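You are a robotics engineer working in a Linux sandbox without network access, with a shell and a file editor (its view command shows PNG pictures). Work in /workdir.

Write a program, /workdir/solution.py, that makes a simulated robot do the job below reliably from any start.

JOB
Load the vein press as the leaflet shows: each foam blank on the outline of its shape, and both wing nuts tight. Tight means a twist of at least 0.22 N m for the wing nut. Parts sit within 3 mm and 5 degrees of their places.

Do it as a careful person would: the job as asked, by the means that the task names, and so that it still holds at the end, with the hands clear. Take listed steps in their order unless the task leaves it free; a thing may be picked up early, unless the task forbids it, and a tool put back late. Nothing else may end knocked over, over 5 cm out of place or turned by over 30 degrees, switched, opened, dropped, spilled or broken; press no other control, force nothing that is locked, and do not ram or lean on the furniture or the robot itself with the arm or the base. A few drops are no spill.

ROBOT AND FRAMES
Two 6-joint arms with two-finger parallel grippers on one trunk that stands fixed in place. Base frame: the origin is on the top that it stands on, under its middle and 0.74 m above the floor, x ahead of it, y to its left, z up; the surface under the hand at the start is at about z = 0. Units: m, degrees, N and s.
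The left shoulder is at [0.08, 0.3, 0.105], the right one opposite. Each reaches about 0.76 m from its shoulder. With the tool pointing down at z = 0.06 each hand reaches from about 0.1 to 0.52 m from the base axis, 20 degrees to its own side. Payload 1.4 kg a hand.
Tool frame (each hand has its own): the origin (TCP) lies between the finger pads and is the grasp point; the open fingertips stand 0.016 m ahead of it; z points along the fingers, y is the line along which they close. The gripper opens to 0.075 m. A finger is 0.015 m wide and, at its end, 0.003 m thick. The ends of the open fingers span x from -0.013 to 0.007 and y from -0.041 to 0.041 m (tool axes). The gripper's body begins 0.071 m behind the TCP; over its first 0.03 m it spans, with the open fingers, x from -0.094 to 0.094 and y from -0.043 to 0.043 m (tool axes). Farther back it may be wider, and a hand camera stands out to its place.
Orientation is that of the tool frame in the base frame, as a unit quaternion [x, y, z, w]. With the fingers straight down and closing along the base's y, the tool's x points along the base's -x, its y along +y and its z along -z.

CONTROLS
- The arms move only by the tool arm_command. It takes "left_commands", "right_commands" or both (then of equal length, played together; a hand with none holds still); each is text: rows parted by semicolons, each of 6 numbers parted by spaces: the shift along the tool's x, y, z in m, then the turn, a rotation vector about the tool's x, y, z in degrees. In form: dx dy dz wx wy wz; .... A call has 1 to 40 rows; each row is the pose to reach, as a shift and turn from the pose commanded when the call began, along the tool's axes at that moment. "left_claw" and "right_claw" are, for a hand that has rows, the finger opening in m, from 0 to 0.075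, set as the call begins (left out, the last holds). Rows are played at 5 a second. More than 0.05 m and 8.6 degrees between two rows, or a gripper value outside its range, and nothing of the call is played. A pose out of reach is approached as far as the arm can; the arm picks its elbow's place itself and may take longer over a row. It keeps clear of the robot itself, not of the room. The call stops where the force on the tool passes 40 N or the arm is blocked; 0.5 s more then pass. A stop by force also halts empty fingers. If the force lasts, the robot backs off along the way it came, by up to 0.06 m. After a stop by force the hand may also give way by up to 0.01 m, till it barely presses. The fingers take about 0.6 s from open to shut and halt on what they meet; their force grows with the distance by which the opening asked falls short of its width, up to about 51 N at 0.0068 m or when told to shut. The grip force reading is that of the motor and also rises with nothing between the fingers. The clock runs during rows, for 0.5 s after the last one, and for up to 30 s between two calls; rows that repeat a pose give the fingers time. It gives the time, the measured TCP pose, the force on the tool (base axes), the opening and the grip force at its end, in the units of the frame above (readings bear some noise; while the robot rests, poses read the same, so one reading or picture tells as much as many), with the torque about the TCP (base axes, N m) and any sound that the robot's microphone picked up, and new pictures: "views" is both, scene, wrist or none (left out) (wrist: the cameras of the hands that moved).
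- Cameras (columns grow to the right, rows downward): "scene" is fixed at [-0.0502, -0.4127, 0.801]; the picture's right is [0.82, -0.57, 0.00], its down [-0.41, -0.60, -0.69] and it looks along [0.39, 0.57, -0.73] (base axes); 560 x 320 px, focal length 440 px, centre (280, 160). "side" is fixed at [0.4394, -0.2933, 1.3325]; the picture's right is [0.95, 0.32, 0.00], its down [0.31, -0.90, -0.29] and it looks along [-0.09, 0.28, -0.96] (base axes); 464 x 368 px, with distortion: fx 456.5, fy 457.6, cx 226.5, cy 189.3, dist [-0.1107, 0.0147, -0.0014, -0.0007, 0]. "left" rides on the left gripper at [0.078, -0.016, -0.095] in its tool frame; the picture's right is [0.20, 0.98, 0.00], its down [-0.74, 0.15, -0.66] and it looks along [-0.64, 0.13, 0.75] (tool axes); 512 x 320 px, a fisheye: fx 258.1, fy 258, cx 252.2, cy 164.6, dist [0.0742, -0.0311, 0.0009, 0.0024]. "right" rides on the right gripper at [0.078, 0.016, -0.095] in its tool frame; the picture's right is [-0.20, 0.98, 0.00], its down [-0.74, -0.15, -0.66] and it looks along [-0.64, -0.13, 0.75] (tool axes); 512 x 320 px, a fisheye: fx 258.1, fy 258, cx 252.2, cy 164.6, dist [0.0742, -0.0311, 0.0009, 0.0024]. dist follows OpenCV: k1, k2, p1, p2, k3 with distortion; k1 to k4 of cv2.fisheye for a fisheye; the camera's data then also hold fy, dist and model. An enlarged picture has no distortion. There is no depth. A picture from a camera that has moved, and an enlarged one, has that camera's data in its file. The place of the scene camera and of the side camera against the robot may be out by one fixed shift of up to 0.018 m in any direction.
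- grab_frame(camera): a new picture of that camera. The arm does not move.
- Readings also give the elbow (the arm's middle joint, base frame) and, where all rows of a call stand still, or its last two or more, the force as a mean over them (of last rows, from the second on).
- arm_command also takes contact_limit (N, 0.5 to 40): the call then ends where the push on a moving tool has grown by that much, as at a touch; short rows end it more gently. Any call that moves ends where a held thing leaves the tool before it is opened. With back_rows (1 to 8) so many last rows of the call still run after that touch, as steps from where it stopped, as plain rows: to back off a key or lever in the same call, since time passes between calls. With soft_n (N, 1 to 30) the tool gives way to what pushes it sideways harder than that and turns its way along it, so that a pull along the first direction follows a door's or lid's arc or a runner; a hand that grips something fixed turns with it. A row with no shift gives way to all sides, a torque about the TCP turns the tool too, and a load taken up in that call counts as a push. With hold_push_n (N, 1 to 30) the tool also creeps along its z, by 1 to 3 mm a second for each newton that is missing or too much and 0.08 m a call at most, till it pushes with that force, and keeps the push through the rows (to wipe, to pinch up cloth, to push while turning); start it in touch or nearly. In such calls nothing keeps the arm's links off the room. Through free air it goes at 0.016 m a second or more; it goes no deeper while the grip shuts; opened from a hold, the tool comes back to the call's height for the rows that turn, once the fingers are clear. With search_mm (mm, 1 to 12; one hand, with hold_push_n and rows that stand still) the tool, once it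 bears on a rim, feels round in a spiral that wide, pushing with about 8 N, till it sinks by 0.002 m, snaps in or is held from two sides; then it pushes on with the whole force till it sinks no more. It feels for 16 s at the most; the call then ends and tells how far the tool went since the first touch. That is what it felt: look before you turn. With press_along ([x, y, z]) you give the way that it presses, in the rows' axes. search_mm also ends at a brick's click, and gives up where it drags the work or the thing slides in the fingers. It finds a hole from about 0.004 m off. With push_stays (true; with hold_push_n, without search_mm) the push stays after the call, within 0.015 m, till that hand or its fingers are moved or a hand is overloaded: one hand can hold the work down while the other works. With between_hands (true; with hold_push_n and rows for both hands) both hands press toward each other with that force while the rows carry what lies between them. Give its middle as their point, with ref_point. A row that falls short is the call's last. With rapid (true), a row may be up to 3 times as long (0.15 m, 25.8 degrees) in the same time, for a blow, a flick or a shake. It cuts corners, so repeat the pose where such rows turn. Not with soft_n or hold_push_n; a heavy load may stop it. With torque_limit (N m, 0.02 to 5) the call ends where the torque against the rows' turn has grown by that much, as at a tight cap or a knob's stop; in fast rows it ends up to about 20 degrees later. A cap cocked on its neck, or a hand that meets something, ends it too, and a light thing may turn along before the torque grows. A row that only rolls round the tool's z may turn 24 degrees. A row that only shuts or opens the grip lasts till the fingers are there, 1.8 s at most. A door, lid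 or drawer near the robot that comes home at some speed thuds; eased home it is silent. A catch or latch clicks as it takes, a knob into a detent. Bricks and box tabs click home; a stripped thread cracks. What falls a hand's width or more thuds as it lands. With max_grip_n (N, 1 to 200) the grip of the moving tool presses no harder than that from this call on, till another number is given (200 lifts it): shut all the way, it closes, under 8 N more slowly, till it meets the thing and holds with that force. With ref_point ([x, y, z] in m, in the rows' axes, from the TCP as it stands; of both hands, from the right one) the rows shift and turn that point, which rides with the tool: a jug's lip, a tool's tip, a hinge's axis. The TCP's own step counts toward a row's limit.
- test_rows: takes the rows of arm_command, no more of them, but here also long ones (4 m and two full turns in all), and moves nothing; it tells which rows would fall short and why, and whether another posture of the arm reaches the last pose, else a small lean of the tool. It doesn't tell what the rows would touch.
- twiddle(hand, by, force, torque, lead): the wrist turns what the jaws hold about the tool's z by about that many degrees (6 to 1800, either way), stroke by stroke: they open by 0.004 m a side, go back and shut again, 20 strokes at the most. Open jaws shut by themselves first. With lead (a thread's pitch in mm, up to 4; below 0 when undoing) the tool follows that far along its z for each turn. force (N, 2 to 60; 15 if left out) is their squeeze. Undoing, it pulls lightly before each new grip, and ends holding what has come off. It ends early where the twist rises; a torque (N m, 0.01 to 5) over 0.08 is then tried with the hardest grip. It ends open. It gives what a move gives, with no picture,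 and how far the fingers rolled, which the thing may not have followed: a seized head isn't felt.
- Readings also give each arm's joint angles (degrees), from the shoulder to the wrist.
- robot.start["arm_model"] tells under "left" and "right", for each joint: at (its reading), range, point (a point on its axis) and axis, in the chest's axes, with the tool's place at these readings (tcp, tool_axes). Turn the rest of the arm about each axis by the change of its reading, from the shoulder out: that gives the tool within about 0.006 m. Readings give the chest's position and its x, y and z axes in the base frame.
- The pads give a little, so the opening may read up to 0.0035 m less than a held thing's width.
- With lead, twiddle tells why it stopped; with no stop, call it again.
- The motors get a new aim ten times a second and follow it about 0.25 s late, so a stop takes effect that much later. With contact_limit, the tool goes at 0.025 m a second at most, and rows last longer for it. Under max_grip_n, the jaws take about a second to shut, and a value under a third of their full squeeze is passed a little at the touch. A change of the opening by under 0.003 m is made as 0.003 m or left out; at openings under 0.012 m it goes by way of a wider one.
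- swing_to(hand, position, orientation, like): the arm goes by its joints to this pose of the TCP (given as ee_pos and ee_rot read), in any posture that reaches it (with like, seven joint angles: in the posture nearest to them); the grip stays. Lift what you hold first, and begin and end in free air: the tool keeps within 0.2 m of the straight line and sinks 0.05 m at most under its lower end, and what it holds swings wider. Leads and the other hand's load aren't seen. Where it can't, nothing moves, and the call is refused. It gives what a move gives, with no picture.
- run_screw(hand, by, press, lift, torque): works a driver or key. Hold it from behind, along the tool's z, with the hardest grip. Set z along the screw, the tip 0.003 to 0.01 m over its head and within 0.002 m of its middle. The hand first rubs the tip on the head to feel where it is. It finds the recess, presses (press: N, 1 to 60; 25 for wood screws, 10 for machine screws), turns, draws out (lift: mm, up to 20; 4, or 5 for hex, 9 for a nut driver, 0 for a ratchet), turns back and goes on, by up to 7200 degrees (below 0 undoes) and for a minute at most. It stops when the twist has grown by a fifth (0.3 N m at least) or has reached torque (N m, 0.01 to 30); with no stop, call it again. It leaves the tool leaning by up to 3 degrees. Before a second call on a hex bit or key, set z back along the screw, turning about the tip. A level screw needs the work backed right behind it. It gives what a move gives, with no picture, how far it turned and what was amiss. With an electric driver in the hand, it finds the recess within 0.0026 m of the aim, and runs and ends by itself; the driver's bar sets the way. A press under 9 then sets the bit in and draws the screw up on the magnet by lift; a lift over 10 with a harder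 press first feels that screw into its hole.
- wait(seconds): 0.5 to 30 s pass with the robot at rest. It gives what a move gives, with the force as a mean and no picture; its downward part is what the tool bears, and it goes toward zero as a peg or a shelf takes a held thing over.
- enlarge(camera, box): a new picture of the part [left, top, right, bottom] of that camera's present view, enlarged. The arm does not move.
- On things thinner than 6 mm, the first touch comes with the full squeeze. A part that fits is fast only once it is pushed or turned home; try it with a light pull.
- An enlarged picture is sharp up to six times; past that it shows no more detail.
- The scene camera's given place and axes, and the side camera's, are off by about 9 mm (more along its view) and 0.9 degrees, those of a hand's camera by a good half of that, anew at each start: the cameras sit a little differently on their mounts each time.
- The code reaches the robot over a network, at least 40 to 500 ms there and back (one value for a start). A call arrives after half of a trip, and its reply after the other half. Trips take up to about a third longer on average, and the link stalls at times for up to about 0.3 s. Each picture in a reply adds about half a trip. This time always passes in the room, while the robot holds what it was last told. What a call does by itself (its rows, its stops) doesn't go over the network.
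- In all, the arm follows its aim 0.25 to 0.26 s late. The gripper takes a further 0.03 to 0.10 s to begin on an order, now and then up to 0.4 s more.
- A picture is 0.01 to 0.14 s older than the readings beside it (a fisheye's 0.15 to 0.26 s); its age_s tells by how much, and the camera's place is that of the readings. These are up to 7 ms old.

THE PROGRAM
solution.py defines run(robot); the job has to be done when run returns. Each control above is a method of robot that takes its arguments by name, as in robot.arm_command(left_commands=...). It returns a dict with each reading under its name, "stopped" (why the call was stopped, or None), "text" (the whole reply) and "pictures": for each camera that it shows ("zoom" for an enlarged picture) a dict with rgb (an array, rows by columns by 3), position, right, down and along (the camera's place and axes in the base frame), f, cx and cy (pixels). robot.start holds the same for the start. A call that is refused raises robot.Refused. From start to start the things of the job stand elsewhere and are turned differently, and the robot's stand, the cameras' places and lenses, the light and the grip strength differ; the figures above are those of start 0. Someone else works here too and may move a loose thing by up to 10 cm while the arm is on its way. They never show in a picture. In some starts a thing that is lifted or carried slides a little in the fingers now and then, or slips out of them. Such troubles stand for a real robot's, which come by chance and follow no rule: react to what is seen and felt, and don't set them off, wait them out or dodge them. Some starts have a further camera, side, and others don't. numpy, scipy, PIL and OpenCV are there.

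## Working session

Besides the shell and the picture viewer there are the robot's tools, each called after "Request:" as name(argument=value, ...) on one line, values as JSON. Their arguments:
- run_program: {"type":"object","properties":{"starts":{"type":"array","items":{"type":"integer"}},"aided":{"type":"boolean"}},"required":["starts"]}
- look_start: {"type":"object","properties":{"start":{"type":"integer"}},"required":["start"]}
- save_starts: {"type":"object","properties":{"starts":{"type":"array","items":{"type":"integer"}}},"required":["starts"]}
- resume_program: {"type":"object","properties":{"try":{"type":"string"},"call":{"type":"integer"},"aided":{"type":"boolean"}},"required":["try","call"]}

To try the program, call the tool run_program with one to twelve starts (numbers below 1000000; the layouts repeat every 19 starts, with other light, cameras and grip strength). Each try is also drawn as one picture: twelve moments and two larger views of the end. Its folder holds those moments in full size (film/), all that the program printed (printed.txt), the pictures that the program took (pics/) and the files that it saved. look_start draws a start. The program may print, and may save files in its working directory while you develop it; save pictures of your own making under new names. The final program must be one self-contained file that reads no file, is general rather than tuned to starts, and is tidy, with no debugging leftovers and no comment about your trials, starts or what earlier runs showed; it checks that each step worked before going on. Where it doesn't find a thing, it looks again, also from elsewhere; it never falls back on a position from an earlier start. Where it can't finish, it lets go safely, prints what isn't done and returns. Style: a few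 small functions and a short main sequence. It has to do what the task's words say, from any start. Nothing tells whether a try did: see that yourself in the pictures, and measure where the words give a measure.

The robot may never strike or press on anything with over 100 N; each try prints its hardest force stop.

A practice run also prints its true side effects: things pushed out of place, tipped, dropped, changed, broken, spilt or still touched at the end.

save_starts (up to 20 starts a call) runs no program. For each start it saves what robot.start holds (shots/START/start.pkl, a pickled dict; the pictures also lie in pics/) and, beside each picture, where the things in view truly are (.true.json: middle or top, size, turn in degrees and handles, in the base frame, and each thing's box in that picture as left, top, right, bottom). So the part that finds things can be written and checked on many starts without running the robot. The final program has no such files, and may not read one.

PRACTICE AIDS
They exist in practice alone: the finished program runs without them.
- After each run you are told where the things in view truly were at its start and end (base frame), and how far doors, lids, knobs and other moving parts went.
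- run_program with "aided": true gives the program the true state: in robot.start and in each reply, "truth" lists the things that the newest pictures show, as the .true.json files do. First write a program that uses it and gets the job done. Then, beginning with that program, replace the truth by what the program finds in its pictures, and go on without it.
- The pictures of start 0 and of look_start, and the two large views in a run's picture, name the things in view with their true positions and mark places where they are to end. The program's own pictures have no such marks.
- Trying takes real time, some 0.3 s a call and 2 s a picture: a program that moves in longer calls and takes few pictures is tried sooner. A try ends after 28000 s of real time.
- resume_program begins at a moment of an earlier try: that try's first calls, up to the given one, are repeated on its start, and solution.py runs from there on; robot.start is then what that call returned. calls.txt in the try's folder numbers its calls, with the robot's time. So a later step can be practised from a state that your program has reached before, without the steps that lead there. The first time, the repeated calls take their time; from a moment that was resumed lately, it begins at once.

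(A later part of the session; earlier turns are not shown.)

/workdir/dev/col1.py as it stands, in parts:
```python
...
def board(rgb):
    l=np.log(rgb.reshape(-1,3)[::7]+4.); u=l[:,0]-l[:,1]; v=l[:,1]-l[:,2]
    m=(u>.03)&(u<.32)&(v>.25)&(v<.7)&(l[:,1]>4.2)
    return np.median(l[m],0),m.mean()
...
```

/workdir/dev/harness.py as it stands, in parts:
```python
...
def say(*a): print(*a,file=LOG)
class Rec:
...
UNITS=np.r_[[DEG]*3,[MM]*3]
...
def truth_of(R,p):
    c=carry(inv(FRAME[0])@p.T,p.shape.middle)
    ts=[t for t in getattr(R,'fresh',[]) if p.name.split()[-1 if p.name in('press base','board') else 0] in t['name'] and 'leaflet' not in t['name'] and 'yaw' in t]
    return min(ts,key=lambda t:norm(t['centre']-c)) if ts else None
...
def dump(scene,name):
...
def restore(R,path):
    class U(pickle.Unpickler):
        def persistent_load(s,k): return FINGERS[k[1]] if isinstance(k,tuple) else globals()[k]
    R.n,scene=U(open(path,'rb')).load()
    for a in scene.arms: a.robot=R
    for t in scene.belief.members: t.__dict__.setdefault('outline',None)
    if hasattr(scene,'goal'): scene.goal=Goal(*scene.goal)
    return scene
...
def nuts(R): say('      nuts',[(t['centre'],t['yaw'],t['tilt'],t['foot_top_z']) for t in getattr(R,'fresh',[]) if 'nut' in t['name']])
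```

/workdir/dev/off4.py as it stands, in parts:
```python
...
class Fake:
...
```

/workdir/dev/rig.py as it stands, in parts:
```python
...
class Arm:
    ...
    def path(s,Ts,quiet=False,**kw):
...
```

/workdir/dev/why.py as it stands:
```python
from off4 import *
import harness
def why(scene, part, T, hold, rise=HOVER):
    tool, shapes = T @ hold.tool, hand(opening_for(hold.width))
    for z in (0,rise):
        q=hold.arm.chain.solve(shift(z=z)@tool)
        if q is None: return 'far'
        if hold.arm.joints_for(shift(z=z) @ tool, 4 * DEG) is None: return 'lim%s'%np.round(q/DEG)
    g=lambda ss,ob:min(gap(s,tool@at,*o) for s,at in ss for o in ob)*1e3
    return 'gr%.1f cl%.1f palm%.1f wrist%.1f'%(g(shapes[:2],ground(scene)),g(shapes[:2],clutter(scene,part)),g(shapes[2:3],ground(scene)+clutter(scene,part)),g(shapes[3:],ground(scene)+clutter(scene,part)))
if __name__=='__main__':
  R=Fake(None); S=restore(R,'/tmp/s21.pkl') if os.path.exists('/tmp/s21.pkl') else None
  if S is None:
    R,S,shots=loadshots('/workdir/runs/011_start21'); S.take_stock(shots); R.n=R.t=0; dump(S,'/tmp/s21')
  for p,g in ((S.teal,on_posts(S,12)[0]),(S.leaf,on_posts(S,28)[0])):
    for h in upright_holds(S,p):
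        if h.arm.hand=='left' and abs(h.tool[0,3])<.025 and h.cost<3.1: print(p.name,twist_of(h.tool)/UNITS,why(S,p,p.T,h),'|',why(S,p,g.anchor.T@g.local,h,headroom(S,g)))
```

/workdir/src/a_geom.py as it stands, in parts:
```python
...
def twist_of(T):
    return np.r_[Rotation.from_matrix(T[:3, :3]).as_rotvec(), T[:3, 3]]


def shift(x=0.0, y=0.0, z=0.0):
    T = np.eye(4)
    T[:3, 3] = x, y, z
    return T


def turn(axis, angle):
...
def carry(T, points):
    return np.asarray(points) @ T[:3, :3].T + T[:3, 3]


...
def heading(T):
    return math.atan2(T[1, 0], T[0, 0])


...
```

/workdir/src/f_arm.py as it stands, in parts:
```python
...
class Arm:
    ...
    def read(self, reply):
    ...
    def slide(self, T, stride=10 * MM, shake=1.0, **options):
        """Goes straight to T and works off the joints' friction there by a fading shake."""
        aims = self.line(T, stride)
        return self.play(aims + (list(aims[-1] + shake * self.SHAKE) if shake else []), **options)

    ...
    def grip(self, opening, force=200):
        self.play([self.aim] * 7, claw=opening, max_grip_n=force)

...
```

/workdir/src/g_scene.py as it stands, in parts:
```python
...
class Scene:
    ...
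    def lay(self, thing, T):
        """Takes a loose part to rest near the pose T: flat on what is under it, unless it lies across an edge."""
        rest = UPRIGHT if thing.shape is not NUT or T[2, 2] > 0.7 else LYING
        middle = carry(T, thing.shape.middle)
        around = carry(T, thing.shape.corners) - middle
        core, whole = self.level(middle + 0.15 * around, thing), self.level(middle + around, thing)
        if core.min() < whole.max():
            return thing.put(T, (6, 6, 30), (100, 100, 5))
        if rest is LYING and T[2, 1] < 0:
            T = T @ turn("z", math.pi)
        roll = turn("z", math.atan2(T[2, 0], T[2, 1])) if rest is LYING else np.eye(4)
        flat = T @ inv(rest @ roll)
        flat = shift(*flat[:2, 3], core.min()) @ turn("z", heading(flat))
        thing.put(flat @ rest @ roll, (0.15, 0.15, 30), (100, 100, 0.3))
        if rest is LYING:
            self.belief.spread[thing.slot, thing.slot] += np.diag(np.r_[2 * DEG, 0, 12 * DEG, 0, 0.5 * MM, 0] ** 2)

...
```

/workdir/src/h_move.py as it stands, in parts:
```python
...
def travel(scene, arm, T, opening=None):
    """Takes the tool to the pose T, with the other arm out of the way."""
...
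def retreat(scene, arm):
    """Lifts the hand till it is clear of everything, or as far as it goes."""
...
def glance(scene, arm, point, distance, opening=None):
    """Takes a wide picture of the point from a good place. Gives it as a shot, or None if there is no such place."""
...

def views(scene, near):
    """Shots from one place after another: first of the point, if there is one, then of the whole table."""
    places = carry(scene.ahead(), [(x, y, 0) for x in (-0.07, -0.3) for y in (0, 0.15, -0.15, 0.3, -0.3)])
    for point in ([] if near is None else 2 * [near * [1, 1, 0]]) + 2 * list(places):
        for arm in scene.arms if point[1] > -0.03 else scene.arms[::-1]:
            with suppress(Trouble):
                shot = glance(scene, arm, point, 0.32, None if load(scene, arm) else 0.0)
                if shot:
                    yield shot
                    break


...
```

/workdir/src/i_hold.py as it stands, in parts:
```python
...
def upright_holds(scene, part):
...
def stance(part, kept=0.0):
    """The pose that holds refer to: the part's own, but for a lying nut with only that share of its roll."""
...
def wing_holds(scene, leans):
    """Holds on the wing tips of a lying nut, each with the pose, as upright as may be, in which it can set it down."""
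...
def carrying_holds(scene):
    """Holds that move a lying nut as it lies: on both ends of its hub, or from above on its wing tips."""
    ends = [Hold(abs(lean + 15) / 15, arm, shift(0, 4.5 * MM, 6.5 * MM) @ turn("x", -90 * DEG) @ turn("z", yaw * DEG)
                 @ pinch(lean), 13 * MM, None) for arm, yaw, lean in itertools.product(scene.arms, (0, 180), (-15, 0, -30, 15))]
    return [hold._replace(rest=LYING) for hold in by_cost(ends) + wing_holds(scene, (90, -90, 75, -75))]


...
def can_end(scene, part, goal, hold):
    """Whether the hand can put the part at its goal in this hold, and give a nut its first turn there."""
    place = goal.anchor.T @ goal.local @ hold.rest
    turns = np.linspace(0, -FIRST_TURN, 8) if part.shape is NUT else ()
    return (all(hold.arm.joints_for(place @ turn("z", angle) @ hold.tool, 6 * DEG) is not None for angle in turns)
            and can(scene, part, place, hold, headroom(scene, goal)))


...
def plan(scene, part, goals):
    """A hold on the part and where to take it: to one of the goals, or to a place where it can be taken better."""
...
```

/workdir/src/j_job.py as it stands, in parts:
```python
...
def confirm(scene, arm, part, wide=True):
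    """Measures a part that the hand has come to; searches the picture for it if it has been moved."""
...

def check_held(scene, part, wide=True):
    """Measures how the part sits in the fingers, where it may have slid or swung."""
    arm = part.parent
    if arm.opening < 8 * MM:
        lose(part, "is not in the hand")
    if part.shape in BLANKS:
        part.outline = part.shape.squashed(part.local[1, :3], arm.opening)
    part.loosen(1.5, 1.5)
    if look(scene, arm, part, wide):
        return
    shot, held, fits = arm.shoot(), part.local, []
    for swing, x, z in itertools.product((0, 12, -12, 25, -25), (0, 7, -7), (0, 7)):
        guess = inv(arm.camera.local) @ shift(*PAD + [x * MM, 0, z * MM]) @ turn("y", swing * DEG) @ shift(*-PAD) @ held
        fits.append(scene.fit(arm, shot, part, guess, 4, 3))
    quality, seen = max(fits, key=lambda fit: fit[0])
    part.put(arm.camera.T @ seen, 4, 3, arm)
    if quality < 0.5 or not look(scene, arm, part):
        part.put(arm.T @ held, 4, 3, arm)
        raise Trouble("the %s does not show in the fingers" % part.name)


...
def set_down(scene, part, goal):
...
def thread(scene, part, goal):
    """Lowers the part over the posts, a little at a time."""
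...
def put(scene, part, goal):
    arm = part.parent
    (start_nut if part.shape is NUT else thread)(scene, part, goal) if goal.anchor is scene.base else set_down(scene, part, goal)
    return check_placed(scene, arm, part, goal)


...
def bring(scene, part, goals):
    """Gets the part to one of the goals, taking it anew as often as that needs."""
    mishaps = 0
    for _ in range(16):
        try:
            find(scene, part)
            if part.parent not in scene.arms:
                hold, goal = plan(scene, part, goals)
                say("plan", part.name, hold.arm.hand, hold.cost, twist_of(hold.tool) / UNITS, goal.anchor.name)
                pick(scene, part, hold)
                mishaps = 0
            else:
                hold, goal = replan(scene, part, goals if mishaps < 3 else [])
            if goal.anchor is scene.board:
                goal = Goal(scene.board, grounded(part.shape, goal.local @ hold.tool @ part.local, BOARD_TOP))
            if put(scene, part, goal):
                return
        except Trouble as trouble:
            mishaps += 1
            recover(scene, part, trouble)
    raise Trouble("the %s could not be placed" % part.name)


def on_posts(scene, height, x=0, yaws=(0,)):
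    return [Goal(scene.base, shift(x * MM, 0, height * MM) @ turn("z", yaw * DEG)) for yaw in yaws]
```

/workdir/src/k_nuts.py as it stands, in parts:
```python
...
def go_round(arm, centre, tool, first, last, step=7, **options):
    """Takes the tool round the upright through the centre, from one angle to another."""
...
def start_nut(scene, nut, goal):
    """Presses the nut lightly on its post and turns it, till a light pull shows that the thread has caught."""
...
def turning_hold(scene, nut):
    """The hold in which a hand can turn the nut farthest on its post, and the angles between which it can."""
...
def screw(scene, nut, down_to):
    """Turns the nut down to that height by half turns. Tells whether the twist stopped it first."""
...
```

```bash
cd /workdir/dev; cat off4.py; cat > d1.py <<'EOF'
from why import *
R=Fake(None); S=restore(R,'/workdir/runs/031_start19/A.pkl')
B=min(S.nuts,key=lambda n:n.T[2,3])
print(twist_of(B.T)/UNITS, B.T, S.board.T[:3,3], heading(S.board.T)/DEG)
print('gap to board',gap(NUT,B.T,BOARD,S.board.T)*1e3, 'table', carry(B.T,NUT.corners)[:,2].min())
for h in wing_holds(S,(48,54,60,-60,-66,-72))+carrying_holds(S):
    print(h.arm.hand,round(h.cost,1),twist_of(h.tool)/UNITS,why(S,B,stance(B),h))
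goals=on_posts(S,92.3,-70,range(0,360,10))
holds=upright_holds(S,B)
for h in holds: print(h.arm.hand,h.cost,[i for i,g in enumerate(goals) if can_end(S,B,g,h)])
EOF
python3 d1.py
```

```text
import os; os.chdir('/tmp')
from harness import *
import json
Scene.track=sys.modules['harness']._track
class Fake:
    def __init__(s,st): s.start=st
def layout(s):
    th={}
    for f in glob.glob(f'/workdir/shots/{s%19}/pics/*.true.json'):
        for t in json.load(open(f))['things']: th[(t['name'],tuple(t['centre']))]=t
    return list(th.values())
def loadshots(d):
    st,sh,cams=pickle.load(open(d+'/shots.pkl','rb')); R=Fake(st); S=Scene(R); A={a.hand:a for a in S.arms}
    R.fresh=layout(int(d.split('start')[-1]))
    for a,c in zip(S.arms,cams): a.camera.local=c; S.belief.forget(a.camera.slot,np.diag(np.r_[[.2*DEG]*3,[.5*MM]*3]**2))
    return R,S,[(A[h],r,p) for h,r,p in sh]
def sheet(ims,cols,out='/tmp/v.png'):
    w=max(i.shape[1] for i in ims);h=max(i.shape[0] for i in ims); W=Image.new('RGB',(w*min(cols,len(ims)),h*((len(ims)+cols-1)//cols)))
    for k,i in enumerate(ims): W.paste(Image.fromarray(i),(w*(k%cols),h*(k//cols)))
    W.save(out)
if __name__=='__main__':
    R,S,shots=loadshots('/workdir/runs/011_start21')
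    S.take_stock(shots)
    J=S.base.jacobian()[3:]; print('base sd',np.sqrt(np.diag(S.belief.spread[S.base.slot,S.base.slot]))*1e3, err(R,S.base))
    for a in S.arms: print(np.sqrt(np.diag(S.belief.spread[a.slot,a.slot]))[:6]/DEG)
    ims=[]
    for k in (1,2,4,5):
        a,r,p=shots[k]; a.read(r)
        ims+= [np.uint8(np.dstack([p.likeness(p.rgb,c) for c in (SILVER,CREAM,TAN)])*255)]
        print(k,[np.round(T[:3,3]*1e3) for T in S.candidates([shots[k]],S.bar)],[np.round(T[:3,3]*1e3) for T in S.candidates([shots[k]],S.cream)])
    sheet(ims,2)
[ 48.4  90.9  78.9 183.   34.4   3.4] [[-0.4 -0.   0.9  0.2]
 [ 0.9  0.2  0.4  0. ]
 [-0.2  1.  -0.   0. ]
 [ 0.   0.   0.   1. ]] [0.4 0.1 0. ] 90.91384907665176
gap to board -4.115628927374543 table -0.005516261231388972
left 1.5 [ 90.7  90.7 -52.4  -0.    7.4  23.5] gr-6.9 cl37.6 palm-17.3 wrist-24.2
left 1.7 [ 98.9 -98.9  44.    0.    8.1  24.5] lim[  45.   21.  111.   67.   50. -118.]
right 1.5 [ 90.7  90.7 -52.4  -0.    7.4  23.5] lim[57. 64. 47. 97. 74. 28.]
right 1.7 [ 98.9 -98.9  44.    0.    8.1  24.5] lim[  60.   55.   58.  106.   66. -153.]
left 2.5 [ 86.6  86.6 -56.2  -0.    7.7  21.9] gr-6.9 cl36.3 palm-13.3 wrist-18.3
left 2.7 [ 94.8 -94.8  48.3   0.    8.6  22.7] gr-5.8 cl37.5 palm15.9 wrist-8.8
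right 2.5 [ 86.6  86.6 -56.2  -0.    7.7  21.9] lim[58. 56. 57. 89. 76. 31.]
right 2.7 [ 94.8 -94.8  48.3   0.    8.6  22.7] lim[  61.   48.   67.   97.   68. -150.]
left 3.5 [ 82.3  82.3 -59.8  -0.    8.   20.1] gr-6.9 cl37.0 palm-17.3 wrist-12.0
left 3.7 [ 90.7 -90.7  52.4   0.    8.9  20.9] gr-5.8 cl37.3 palm26.2 wrist-11.1
right 3.5 [ 82.3  82.3 -59.8  -0.    8.   20.1] lim[59. 48. 59. 90. 79. 33.]
right 3.7 [ 90.7 -90.7  52.4   0.    8.9  20.9] lim[  63.   42.   75.   89.   71. -146.]
left 0.0 [ -15.7  119.3 -119.3   -1.7   16.5    6.5] lim[ 63.  14. 113.  68.  89. 177.]
left 0.0 [ 89.4 -11.8 -11.8   1.7  16.5   6.5] gr-4.0 cl47.0 palm30.5 wrist32.2
right 0.0 [ -15.7  119.3 -119.3   -1.7   16.5    6.5] gr-3.9 cl35.7 palm30.5 wrist32.2
right 0.0 [ 89.4 -11.8 -11.8   1.7  16.5   6.5] lim[ 69.  27.  94.  71.  99. 135.]
left 1.0 [  -0.   127.3 -127.3    1.5   16.5    6.5] lim[ 62.   0. 129.  51.  88. 177.]
left 1.0 [ -29.6  110.4 -110.4   -4.7   15.6    6.5] lim[ 63.  28.  96.  86.  90. 177.]
left 1.0 [90.  -0.   0.  -1.5 16.5  6.5] gr-3.6 cl37.7 palm33.0 wrist33.3
left 1.0 [ 87.8 -23.5 -23.5   4.7  15.6   6.5] gr-2.9 cl57.6 palm31.9 wrist32.8
right 1.0 [  -0.   127.3 -127.3    1.5   16.5    6.5] gr-3.3 cl30.8 palm38.2 wrist34.3
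right 1.0 [ -29.6  110.4 -110.4   -4.7   15.6    6.5] gr-3.1 cl36.5 palm31.9 wrist26.5
right 1.0 [90.  -0.   0.  -1.5 16.5  6.5] lim[ 63.  18. 108.  55.  89. 128.]
right 1.0 [ 87.8 -23.5 -23.5   4.7  15.6   6.5] lim[ 74.  39.  78.  88. 108. 143.]
left 2.0 [ -15.7 -119.3  119.3    4.6   15.7    6.5] lim[ 62. -12. 145.  32.  87. 177.]
left 2.0 [89.4 11.8 11.8 -4.6 15.7  6.5] gr-4.2 cl21.1 palm27.1 wrist23.1
right 2.0 [ -15.7 -119.3  119.3    4.6   15.7    6.5] lim[ 77.  42.  65.  86.  98. -37.]
right 2.0 [89.4 11.8 11.8 -4.6 15.7  6.5] lim[ 56.  13. 119.  41.  76. 123.]
left 4.0 [ 80.2  80.2 -61.5  -0.    8.   19.3] gr-6.8 cl36.7 palm-13.4 wrist-7.2
right 4.0 [ 80.2  80.2 -61.5  -0.    8.   19.3] lim[60. 45. 63. 86. 80. 34.]
left 6.2 [ 80.2 -80.2  61.5   0.    8.8  16.4] gr-5.8 cl34.3 palm35.2 wrist-5.4
left 6.5 [ 69.3  69.3 -69.3  -0.    7.5  15. ] gr-5.8 cl37.4 palm-1.5 wrist16.3
right 6.2 [ 80.2 -80.2  61.5   0.    8.8  16.4] lim[  67.   29.   93.   70.   79. -138.]
right 6.5 [ 69.3  69.3 -69.3  -0.    7.5  15. ] gr-5.8 cl37.4 palm-1.5 wrist16.3
left 8.7 [ 69.3 -69.3  69.3   0.    7.5  23. ] gr-6.1 cl32.8 palm44.0 wrist15.3
right 8.7 [ 69.3 -69.3  69.3   0.    7.5  23. ] lim[  72.   21.  106.   54.   89. -133.]
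left 0.0 [10, 11, 12, 13, 14, 15, 16]
left 0.0 [28, 29, 30, 31, 32, 33, 34]
right 0.0 []
right 0.0 []
left 1.0 [11, 12, 13, 14, 15]
left 1.0 [29, 30, 31, 32, 33]
left 1.0 [9, 10, 11, 12, 13, 14, 15, 16, 17, 18]
left 1.0 [0, 27, 28, 29, 30, 31, 32, 33, 34, 35]
right 1.0 []
right 1.0 []
right 1.0 []
right 1.0 []
```

```bash
cd /workdir; python3 - <<'EOF'
import re
def sub(f,a,b):
    s=open(f).read(); assert s.count(a)==1,(f,a,s.count(a)); open(f,'w').write(s.replace(a,b))
sub('src/g_scene.py',"""            return thing.put(T, (6, 6, 30), (100, 100, 5))
""","""            return thing.put(shift(z=max(0, -(middle + around)[:, 2].min())) @ T, (6, 6, 30), (100, 100, 4))
""")
sub('src/h_move.py',"def views(scene, near):","def views(scene, near, distance=0.32):")
sub('src/h_move.py',"shot = glance(scene, arm, point, 0.32, None","shot = glance(scene, arm, point, distance, None")
sub('src/j_job.py','''def check_held(''','''def study(scene, part):
    """Measures a loose part anew from two places close by."""
    scene.lay(part, part.T)
    for arm, _, _ in itertools.islice(views(scene, part.T[:3, 3], 0.22), 2):
        confirm(scene, arm, part)


def check_held(''')
sub('src/j_job.py','''                hold, goal = plan(scene, part, goals)
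''','''                if mishaps:
                    study(scene, part)
                hold, goal = plan(scene, part, goals)
''')
sub('src/j_job.py','''    arm = part.parent
    (start_nut if part.shape is NUT else thread)(scene, part, goal) if goal.anchor is scene.base else set_down(scene, part, goal)
''','''    arm = part.parent
    if goal.anchor is not scene.base:
        set_down(scene, part, goal)
    elif part.shape is NUT:
        start_nut(scene, part, goal)
    else:
        thread(scene, part, goal)
''')
EOF
cat > solution.py <<'EOF'
import sys; sys.path.insert(0,'/workdir/dev')
from harness import *
def run(robot):
    R=Rec(robot); scene=restore(R,'/workdir/runs/031_start19/A.pkl')
    try:
        B=min(scene.nuts,key=lambda n:n.T[2,3])
        retreat(scene,scene.arms[0]); retreat(scene,scene.arms[1])
        bring(scene,B,on_posts(scene,92.3,-70,range(0,360,10))); dump(scene,'Bon')
        say(screw(scene,B,SEAT+.3*MM)); nuts(R); dump(scene,'B')
    except Exception: say(traceback.format_exc())
EOF
```

```text
(no output)
```

Request:
resume_program(try="031_start19", call=531, aided=true)

```text
start 19: the program ran to its end; ended at 1736 s after 169 calls; force stops 0; side effects: none; picture: runs/032_start19/film.png
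truly, at the start (base frame, m): press base middle [0.33, 0.1, 0.056], turned -90.0 degrees; teal mould middle [0.355, 0.315, 0.016], turned -90.0 degrees; foam leaf blank middle [0.363, -0.071, 0.019], turned -90.0 degrees; cream mould middle [0.45, 0.315, 0.016], turned -90.0 degrees; foam petal blank middle [0.275, -0.07, 0.019], turned -90.0 degrees; blue mould middle [0.216, 0.399, 0.016], turned 117.0 degrees; clamp bar middle [0.455, 0.1, 0.016], turned -90.0 degrees; thick washer middle [0.418, -0.064, 0.014], turned -152.0 degrees; thick washer middle [0.43, -0.016, 0.014], turned -139.0 degrees; wing nut middle [0.351, -0.188, 0.018], turned 83.0 degrees; wing nut middle [0.192, 0.04, 0.008], turned 115.0 degrees; red plug middle [0.376, -0.409, 0.007], turned -90.0 degrees; red plug middle [0.376, -0.481, 0.007], turned -90.0 degrees; press work board middle [0.35, 0.1, 0.009], turned -90.0 degrees; red lead middle [0.267, -0.445, 0.003]; vein press leaflet middle [0.605, 0.137, 0.133], turned -90.0 degrees
truly, at the end (base frame, m): press base middle [0.33, 0.1, 0.056], turned -90.0 degrees; teal mould middle [0.33, 0.1, 0.03], turned -90.0 degrees; cream mould middle [0.33, 0.101, 0.047], turned -90.0 degrees; blue mould middle [0.331, 0.1, 0.064], turned -90.0 degrees; clamp bar middle [0.33, 0.1, 0.078], turned -90.0 degrees; thick washer middle [0.331, 0.03, 0.089], turned -158.0 degrees; thick washer middle [0.33, 0.17, 0.089], turned 127.0 degrees; wing nut middle [0.33, 0.03, 0.106], turned -103.0 degrees; wing nut middle [0.33, 0.17, 0.106], turned 148.0 degrees; press work board middle [0.35, 0.1, 0.009], turned -90.0 degrees; red lead middle [0.267, -0.445, 0.003]; red plug middle [0.376, -0.409, 0.007], turned -90.0 degrees; red plug middle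 [0.376, -0.481, 0.007], turned -90.0 degrees; vein press leaflet middle [0.605, 0.137, 0.133], turned -90.0 degrees; white plug middle [0.376, -0.558, 0.007], turned -90.0 degrees
```

```bash
cd /workdir/runs/032_start19; cut -c1-210 log.txt
```

```text
TROUBLE no way to take the wing nut
== checkpoint trouble532 call 532 t 1256.7
plan wing nut right 0.0 [ -15.7  119.3 -119.3   -1.7   16.5    6.5] board
gripped 0.0128 15.3 [ 0.5 -0.3 -0.2 -1.2 -2.4 -2.6]
   #563 REPORT wing nut believed [ 69.5 -98.1  10.   89.6  91.6] true [ 71. -98.  10.  90.  91.]
   #565 REPORT wing nut believed [ 68.1 -98.2   9.9  90.   91.9] true [ 69. -97.  10.  90.  91.]
placed [-0.7 -0.7 -1.6  0.6  1.7 -2.1]
plan wing nut right 3.6666666666666665 [ 90.7 -90.7  52.4   0.    8.9  20.9] board
gripped 0.0415 15.0 [ 0.3 -0.3 -0.3 -2.6  0.3 -2.3]
   #587 REPORT wing nut believed [ 122.8 -103.4   15.9  -71.3   21.4] true [ 123. -103.   17.  -71.   22.]
   #589 REPORT wing nut believed [ 122.1 -102.2   15.9  -71.6   21.4] true [ 123. -102.   17.  -71.   22.]
placed [-20.9  -5.    0.7   0.5   0.3  -3.2]
plan wing nut left 0.0 [-178.5    0.    23.5    1.7   -0.    20.3] press base
gripped 0.0157 50.8 [ 0.2 -0.1  0.  -0.4 -0.3 -0.6]
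   #620 REPORT wing nut believed [-69.7  -0.1 109.7 -79.9   0. ] true [-70.   1. 109. -80.   1.]
   #622 REPORT wing nut believed [-70.4   0.2 104.4 -80.    0.6] true [-70.   0. 104. -81.   0.]
pull 0.7401859925627585 [ 0.   0.2 -1. ]
placed [   0.1   -0.  -139.4   -0.    -0.    -0.5]
== checkpoint Bon call 628 t 1464.7
stroke -175 91.97815699266934 [0.0, -0.05, 0.03]
stroke -179 91.36937660018982 [-0.07, -0.03, 0.05]
stroke -179 90.74693421412236 [0.06, 0.18, 0.02]
stroke -180 90.12372663957626 [-0.02, -0.01, 0.04]
stroke -180 89.91319925508976 [-0.09, 0.01, 0.03]
stroke -179 89.28931828313767 [0.0, -0.06, 0.04]
stroke -179 88.66615992404047 [0.05, 0.14, 0.1]
stroke -179 88.04363728303565 [-0.01, 0.01, 0.08]
stroke -180 87.53141658340338 [-0.01, -0.08, 0.05]
stroke -180 86.90780120088206 [-0.04, -0.16, 0.09]
stroke -179 86.2841527654035 [0.01, -0.05, 0.01]
stroke -103 85.66193261769116 [-0.02, 0.07, 0.03]
False
      nuts [([0.33, 0.03, 0.106], -103.0, 0, [0.094, 0.118]), ([0.33, 0.17, 0.106], 148.0, 0, [0.094, 0.118])]
== checkpoint B call 700 t 1735.4
```

View /workdir/runs/032_start19/film.png

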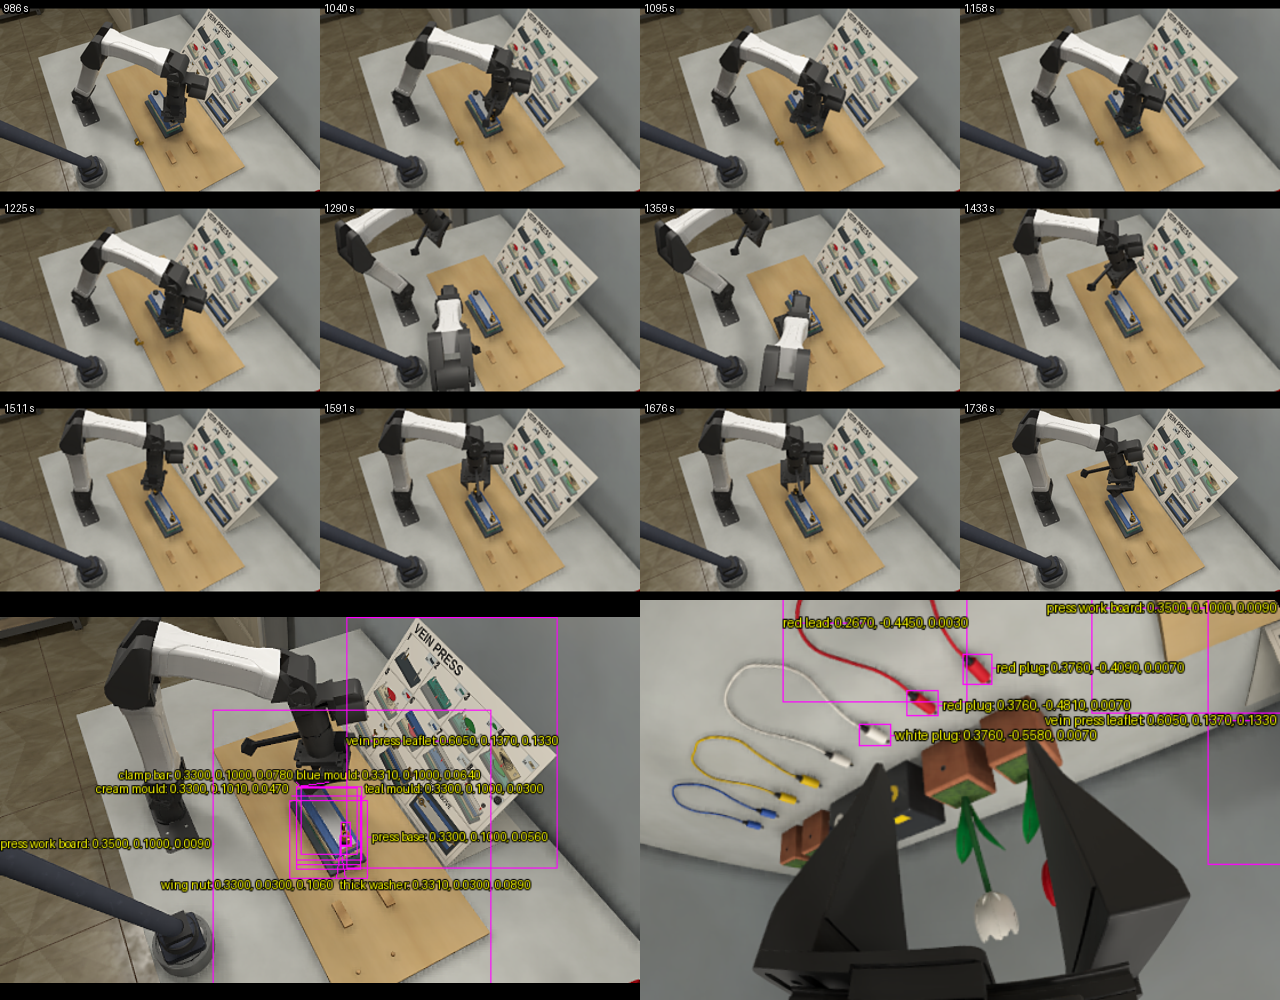

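```bash
cd /workdir; cat > solution.py <<'EOF'
import sys; sys.path.insert(0,'/workdir/dev')
from harness import *
def curve(scene,R,nut,upto):
    hold, low, high = turning_hold(scene, nut); arm=hold.arm
    centre=scene.base.T @ shift(*nut.local[:3, 3])
    first = high - (high - heading(nut.local)) % math.pi
    if first-low<120*DEG: say('short',(first-low)/DEG)
    retreat(scene,arm)
    travel(scene, arm, shift(z=.02)@centre@turn('z',first)@hold.tool, WINGS_CLEAR)
    confirm(scene,arm,scene.base); centre=scene.base.T @ shift(*nut.local[:3, 3])
    arm.slide(centre @ turn("z", first) @ hold.tool, shake=0.7); arm.grip(0.0)
    a=first; hit=False
    while a-8*DEG>low:
        go_round(arm,centre,hold.tool,a,a-8*DEG,4); a-=8*DEG
        o=arm.read(R.wait(seconds=.5)); R.grab_frame(camera=arm.hand)
        t=truth_of(R,nut); tb=truth_of(R,scene.base)
        got=heading(inv(centre) @ arm.T @ inv(hold.tool))
        say('%.0f got %.1f'%((a-first)/DEG,((got-first)/DEG+270)%360-270),o[arm.hand+'_ft_torque'],o[arm.hand+'_ft_force'],arm.opening,t and (t['yaw'],t['foot_top_z']),tb and (tb['yaw'],tb['centre']))
        if o[arm.hand+'_ft_torque'][2]>upto: hit=True; break
    turned=(got-first+1.5*math.pi)%math.tau-1.5*math.pi
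    nut.local = shift(*nut.local[:3, 3]) @ shift(z=turned / math.tau * PITCH) @ turn("z", first + turned)
    arm.grip(WINGS_CLEAR)
    return hit
def run(robot):
    R=Rec(robot); scene=restore(R,'/workdir/runs/032_start19/B.pkl')
    try:
        B,A=sorted(scene.nuts,key=lambda n:n.local[0,3])
        for n,name in ((B,'B'),(A,'A'),(B,'B')):
            for k in range(4):
                say(name)
                if curve(scene,R,n,.42): break
    except Exception: say(traceback.format_exc())
EOF
```

```text
(no output)
```

Request:
resume_program(try="032_start19", call=700, aided=true)

```text
start 19: the program ran to its end; ended at 2016 s after 196 calls; force stops 0; side effects: none; picture: runs/033_start19/film.png
truly, at the start (base frame, m): press base middle [0.33, 0.1, 0.056], turned -90.0 degrees; teal mould middle [0.355, 0.315, 0.016], turned -90.0 degrees; foam leaf blank middle [0.363, -0.071, 0.019], turned -90.0 degrees; cream mould middle [0.45, 0.315, 0.016], turned -90.0 degrees; foam petal blank middle [0.275, -0.07, 0.019], turned -90.0 degrees; blue mould middle [0.216, 0.399, 0.016], turned 117.0 degrees; clamp bar middle [0.455, 0.1, 0.016], turned -90.0 degrees; thick washer middle [0.418, -0.064, 0.014], turned -152.0 degrees; thick washer middle [0.43, -0.016, 0.014], turned -139.0 degrees; wing nut middle [0.351, -0.188, 0.018], turned 83.0 degrees; wing nut middle [0.192, 0.04, 0.008], turned 115.0 degrees; red plug middle [0.376, -0.409, 0.007], turned -90.0 degrees; red plug middle [0.376, -0.481, 0.007], turned -90.0 degrees; press work board middle [0.35, 0.1, 0.009], turned -90.0 degrees; red lead middle [0.267, -0.445, 0.003]; vein press leaflet middle [0.605, 0.137, 0.133], turned -90.0 degrees
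truly, at the end (base frame, m): press base middle [0.328, 0.099, 0.056], turned -93.0 degrees; teal mould middle [0.328, 0.099, 0.03], turned -93.0 degrees; cream mould middle [0.328, 0.1, 0.047], turned -93.0 degrees; blue mould middle [0.328, 0.099, 0.063], turned -93.0 degrees; clamp bar middle [0.328, 0.1, 0.077], turned -92.0 degrees; thick washer middle [0.324, 0.029, 0.089], turned -167.0 degrees; thick washer middle [0.331, 0.169, 0.088], turned 125.0 degrees; wing nut middle [0.325, 0.029, 0.105], turned 92.0 degrees; wing nut middle [0.331, 0.169, 0.105], turned -56.0 degrees; press work board middle [0.35, 0.1, 0.009], turned -90.0 degrees; red lead middle [0.267, -0.445, 0.003]; red plug middle [0.376, -0.409, 0.007], turned -90.0 degrees; red plug middle [0.376, -0.481, 0.007], turned -90.0 degrees; vein press leaflet middle [0.605, 0.137, 0.133], turned -90.0 degrees; white plug middle [0.376, -0.558, 0.007], turned -90.0 degrees
```

```bash
cd /workdir/runs/033_start19; cut -c1-150 log.txt
```

```text
B
short 88.5013150639912
-8 got -7.1 [0.02, 0.02, 0.09] [0.0, -0.4, -0.2] 0.0154 (122.0, [0.093, 0.117]) (-90.0, [0.33, 0.1, 0.056])
-16 got -14.9 [-0.05, -0.07, 0.08] [-1.6, -0.6, -0.3] 0.0154 (114.0, [0.093, 0.117]) (-90.0, [0.33, 0.1, 0.056])
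-24 got -23.0 [-0.05, -0.08, 0.08] [-2.7, 0.9, -2.0] 0.0154 (106.0, [0.093, 0.117]) (-90.0, [0.33, 0.1, 0.056])
-32 got -30.7 [-0.03, -0.06, 0.07] [-2.1, 0.1, -0.1] 0.0154 (99.0, [0.093, 0.117]) (-90.0, [0.33, 0.1, 0.056])
-40 got -39.0 [-0.01, 0.0, 0.06] [-2.2, 0.5, 0.1] 0.0154 (90.0, [0.093, 0.117]) (-90.0, [0.33, 0.1, 0.056])
-48 got -46.8 [-0.01, 0.01, 0.11] [-1.6, -0.3, -0.8] 0.0154 (83.0, [0.093, 0.117]) (-90.0, [0.33, 0.1, 0.056])
-56 got -54.8 [-0.02, 0.01, 0.08] [-3.1, 0.7, 0.0] 0.0154 (75.0, [0.093, 0.117]) (-90.0, [0.33, 0.1, 0.056])
-64 got -62.6 [0.04, 0.05, 0.08] [-2.2, 0.4, 0.4] 0.0154 (67.0, [0.093, 0.117]) (-90.0, [0.33, 0.1, 0.056])
-72 got -70.9 [-0.01, 0.02, 0.11] [-2.1, 0.1, 0.0] 0.0154 (59.0, [0.093, 0.117]) (-90.0, [0.33, 0.1, 0.056])
-80 got -79.0 [0.04, 0.07, 0.09] [-1.0, -0.2, -0.3] 0.0154 (51.0, [0.093, 0.117]) (-90.0, [0.33, 0.1, 0.056])
-88 got -87.0 [0.06, 0.06, 0.11] [-1.3, 0.8, -0.5] 0.0154 (43.0, [0.093, 0.117]) (-90.0, [0.33, 0.1, 0.056])
B
-8 got -6.7 [0.01, 0.0, 0.15] [1.6, -1.7, 1.4] 0.0154 (36.0, [0.093, 0.117]) (-90.0, [0.33, 0.1, 0.056])
-16 got -14.9 [0.0, -0.05, 0.14] [2.2, -1.6, 1.6] 0.0154 (28.0, [0.093, 0.117]) (-90.0, [0.33, 0.1, 0.056])
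-24 got -22.7 [0.03, 0.02, 0.14] [2.0, -2.0, 3.0] 0.0154 (20.0, [0.093, 0.117]) (-90.0, [0.33, 0.1, 0.056])
-32 got -30.6 [0.0, -0.07, 0.12] [1.5, -1.2, 0.5] 0.0154 (13.0, [0.093, 0.117]) (-90.0, [0.33, 0.1, 0.056])
-40 got -38.4 [-0.07, -0.03, 0.17] [1.3, -1.7, 1.1] 0.0154 (5.0, [0.093, 0.117]) (-90.0, [0.33, 0.1, 0.056])
-48 got -46.7 [0.02, 0.01, 0.14] [1.7, -2.1, 1.5] 0.0154 (-3.0, [0.093, 0.117]) (-90.0, [0.33, 0.1, 0.056])
-56 got -54.5 [-0.05, 0.01, 0.15] [0.8, -1.6, -0.7] 0.0154 (-11.0, [0.093, 0.117]) (-90.0, [0.33, 0.1, 0.056])
-64 got -62.5 [0.09, 0.02, 0.18] [3.2, -1.2, 0.6] 0.0154 (-19.0, [0.093, 0.117]) (-90.0, [0.33, 0.1, 0.056])
-72 got -70.5 [0.09, 0.01, 0.15] [1.3, -3.2, 1.9] 0.0154 (-26.0, [0.093, 0.117]) (-90.0, [0.33, 0.1, 0.056])
-80 got -78.6 [0.03, 0.05, 0.16] [1.5, -1.5, 0.2] 0.0154 (-34.0, [0.093, 0.117]) (-90.0, [0.33, 0.1, 0.056])
-88 got -86.4 [-0.05, 0.11, 0.19] [0.6, -0.7, 0.8] 0.0154 (-42.0, [0.093, 0.117]) (-90.0, [0.33, 0.1, 0.056])
-96 got -94.2 [0.01, -0.18, 0.21] [0.0, -0.8, 0.3] 0.0154 (-50.0, [0.093, 0.117]) (-90.0, [0.33, 0.1, 0.056])
-104 got -101.6 [0.03, -0.03, 0.34] [-0.5, -0.5, -2.2] 0.0157 (-54.0, [0.093, 0.117]) (-90.0, [0.33, 0.1, 0.056])
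-112 got -109.7 [-0.08, 0.04, 0.27] [-2.0, 1.1, -0.9] 0.0157 (-54.0, [0.093, 0.117]) (-90.0, [0.33, 0.1, 0.056])
-120 got -118.5 [-0.11, 0.1, 0.12] [-1.5, 1.1, -0.3] 0.0157 (-53.0, [0.093, 0.117]) (-90.0, [0.33, 0.1, 0.056])
-128 got -125.9 [-0.18, 0.17, 0.22] [-1.1, 0.5, 0.3] 0.0154 (-54.0, [0.093, 0.117]) (-90.0, [0.33, 0.1, 0.056])
-136 got -133.1 [-0.07, 0.03, 0.37] [-2.4, -0.2, -0.5] 0.0157 (-54.0, [0.093, 0.117]) (-90.0, [0.33, 0.1, 0.056])
-144 got -138.3 [-0.33, 0.19, 0.84] [-0.9, 0.3, -1.5] 0.0159 (-54.0, [0.093, 0.117]) (-90.0, [0.33, 0.1, 0.056])
A
short 27.52186845392599
-8 got -6.8 [-0.12, -0.12, 0.12] [-3.4, 1.3, -0.1] 0.0154 (-109.0, [0.094, 0.118]) (-90.0, [0.33, 0.1, 0.056])
-16 got -14.8 [-0.05, -0.15, 0.11] [-2.5, 1.7, -0.5] 0.0154 (-116.0, [0.094, 0.118]) (-90.0, [0.33, 0.1, 0.056])
-24 got -22.7 [-0.02, -0.02, 0.11] [-3.0, 3.4, 0.0] 0.0154 (-123.0, [0.094, 0.118]) (-90.0, [0.33, 0.1, 0.056])
A
-8 got -6.5 [-0.07, -0.11, 0.13] [0.0, -2.0, 1.2] 0.0154 (-129.0, [0.094, 0.118]) (-90.0, [0.33, 0.1, 0.056])
-16 got -14.6 [-0.03, -0.02, 0.17] [0.8, -2.3, 2.5] 0.0154 (-137.0, [0.094, 0.118]) (-90.0, [0.33, 0.1, 0.056])
-24 got -22.4 [-0.07, -0.06, 0.16] [-0.4, -0.8, 1.3] 0.0154 (-144.0, [0.094, 0.118]) (-90.0, [0.33, 0.1, 0.056])
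-32 got -30.6 [-0.13, -0.07, 0.19] [0.5, -2.2, 2.3] 0.0154 (-152.0, [0.094, 0.118]) (-90.0, [0.33, 0.1, 0.056])
-40 got -38.5 [-0.07, 0.01, 0.16] [1.1, -2.3, 2.0] 0.0154 (-160.0, [0.094, 0.118]) (-90.0, [0.33, 0.1, 0.056])
-48 got -46.5 [-0.06, 0.03, 0.17] [1.6, -1.8, 2.0] 0.0154 (-167.0, [0.094, 0.118]) (-90.0, [0.33, 0.1, 0.056])
-56 got -54.2 [-0.03, 0.04, 0.2] [2.4, -2.5, 2.6] 0.0154 (-175.0, [0.094, 0.118]) (-90.0, [0.33, 0.1, 0.056])
-64 got -62.1 [-0.06, 0.04, 0.2] [1.3, -1.3, 1.0] 0.0154 (177.0, [0.094, 0.118]) (-90.0, [0.33, 0.1, 0.056])
-72 got -70.2 [-0.01, 0.09, 0.24] [2.2, -2.2, 2.9] 0.0154 (169.0, [0.094, 0.118]) (-90.0, [0.33, 0.1, 0.056])
-80 got -78.2 [-0.03, 0.09, 0.17] [1.7, -1.7, 2.8] 0.0154 (162.0, [0.094, 0.118]) (-90.0, [0.33, 0.1, 0.056])
-88 got -86.1 [-0.14, 0.0, 0.25] [-0.2, 0.4, -0.3] 0.0154 (154.0, [0.094, 0.118]) (-90.0, [0.33, 0.1, 0.056])
-96 got -94.1 [-0.03, 0.03, 0.23] [1.8, -2.8, 1.1] 0.0154 (146.0, [0.094, 0.118]) (-90.0, [0.33, 0.1, 0.056])
-104 got -102.1 [-0.08, 0.11, 0.26] [2.0, -0.9, 2.3] 0.0154 (138.0, [0.094, 0.118]) (-90.0, [0.33, 0.1, 0.056])
-112 got -109.7 [-0.02, 0.06, 0.24] [0.4, 0.0, 0.4] 0.0154 (131.0, [0.093, 0.118]) (-90.0, [0.33, 0.1, 0.056])
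-120 got -117.9 [-0.06, -0.01, 0.25] [-1.7, 0.6, -2.2] 0.0154 (123.0, [0.093, 0.118]) (-90.0, [0.33, 0.1, 0.056])
-128 got -125.8 [-0.1, -0.13, 0.25] [-1.5, 1.6, 0.4] 0.0154 (115.0, [0.093, 0.117]) (-90.0, [0.33, 0.1, 0.056])
-136 got -134.0 [-0.05, 0.12, 0.23] [-2.8, 1.4, -0.5] 0.0154 (107.0, [0.093, 0.117]) (-90.0, [0.33, 0.1, 0.056])
-144 got -141.6 [-0.01, 0.09, 0.28] [-2.1, 0.4, -0.3] 0.0154 (100.0, [0.093, 0.117]) (-90.0, [0.33, 0.1, 0.056])
-152 got -149.1 [0.06, 0.15, 0.35] [-1.8, 0.7, -1.1] 0.0154 (94.0, [0.093, 0.117]) (-90.0, [0.33, 0.1, 0.056])
-160 got -155.2 [-0.07, 0.38, 0.64] [-1.7, 1.5, -2.4] 0.0159 (94.0, [0.093, 0.117]) (-91.0, [0.33, 0.1, 0.056])
B
short 43.25954901798742
-8 got -1.3 [-0.17, 0.51, 0.96] [-0.2, -0.3, -0.2] 0.0165 (-56.0, [0.093, 0.118]) (-93.0, [0.327, 0.099, 0.056])
```

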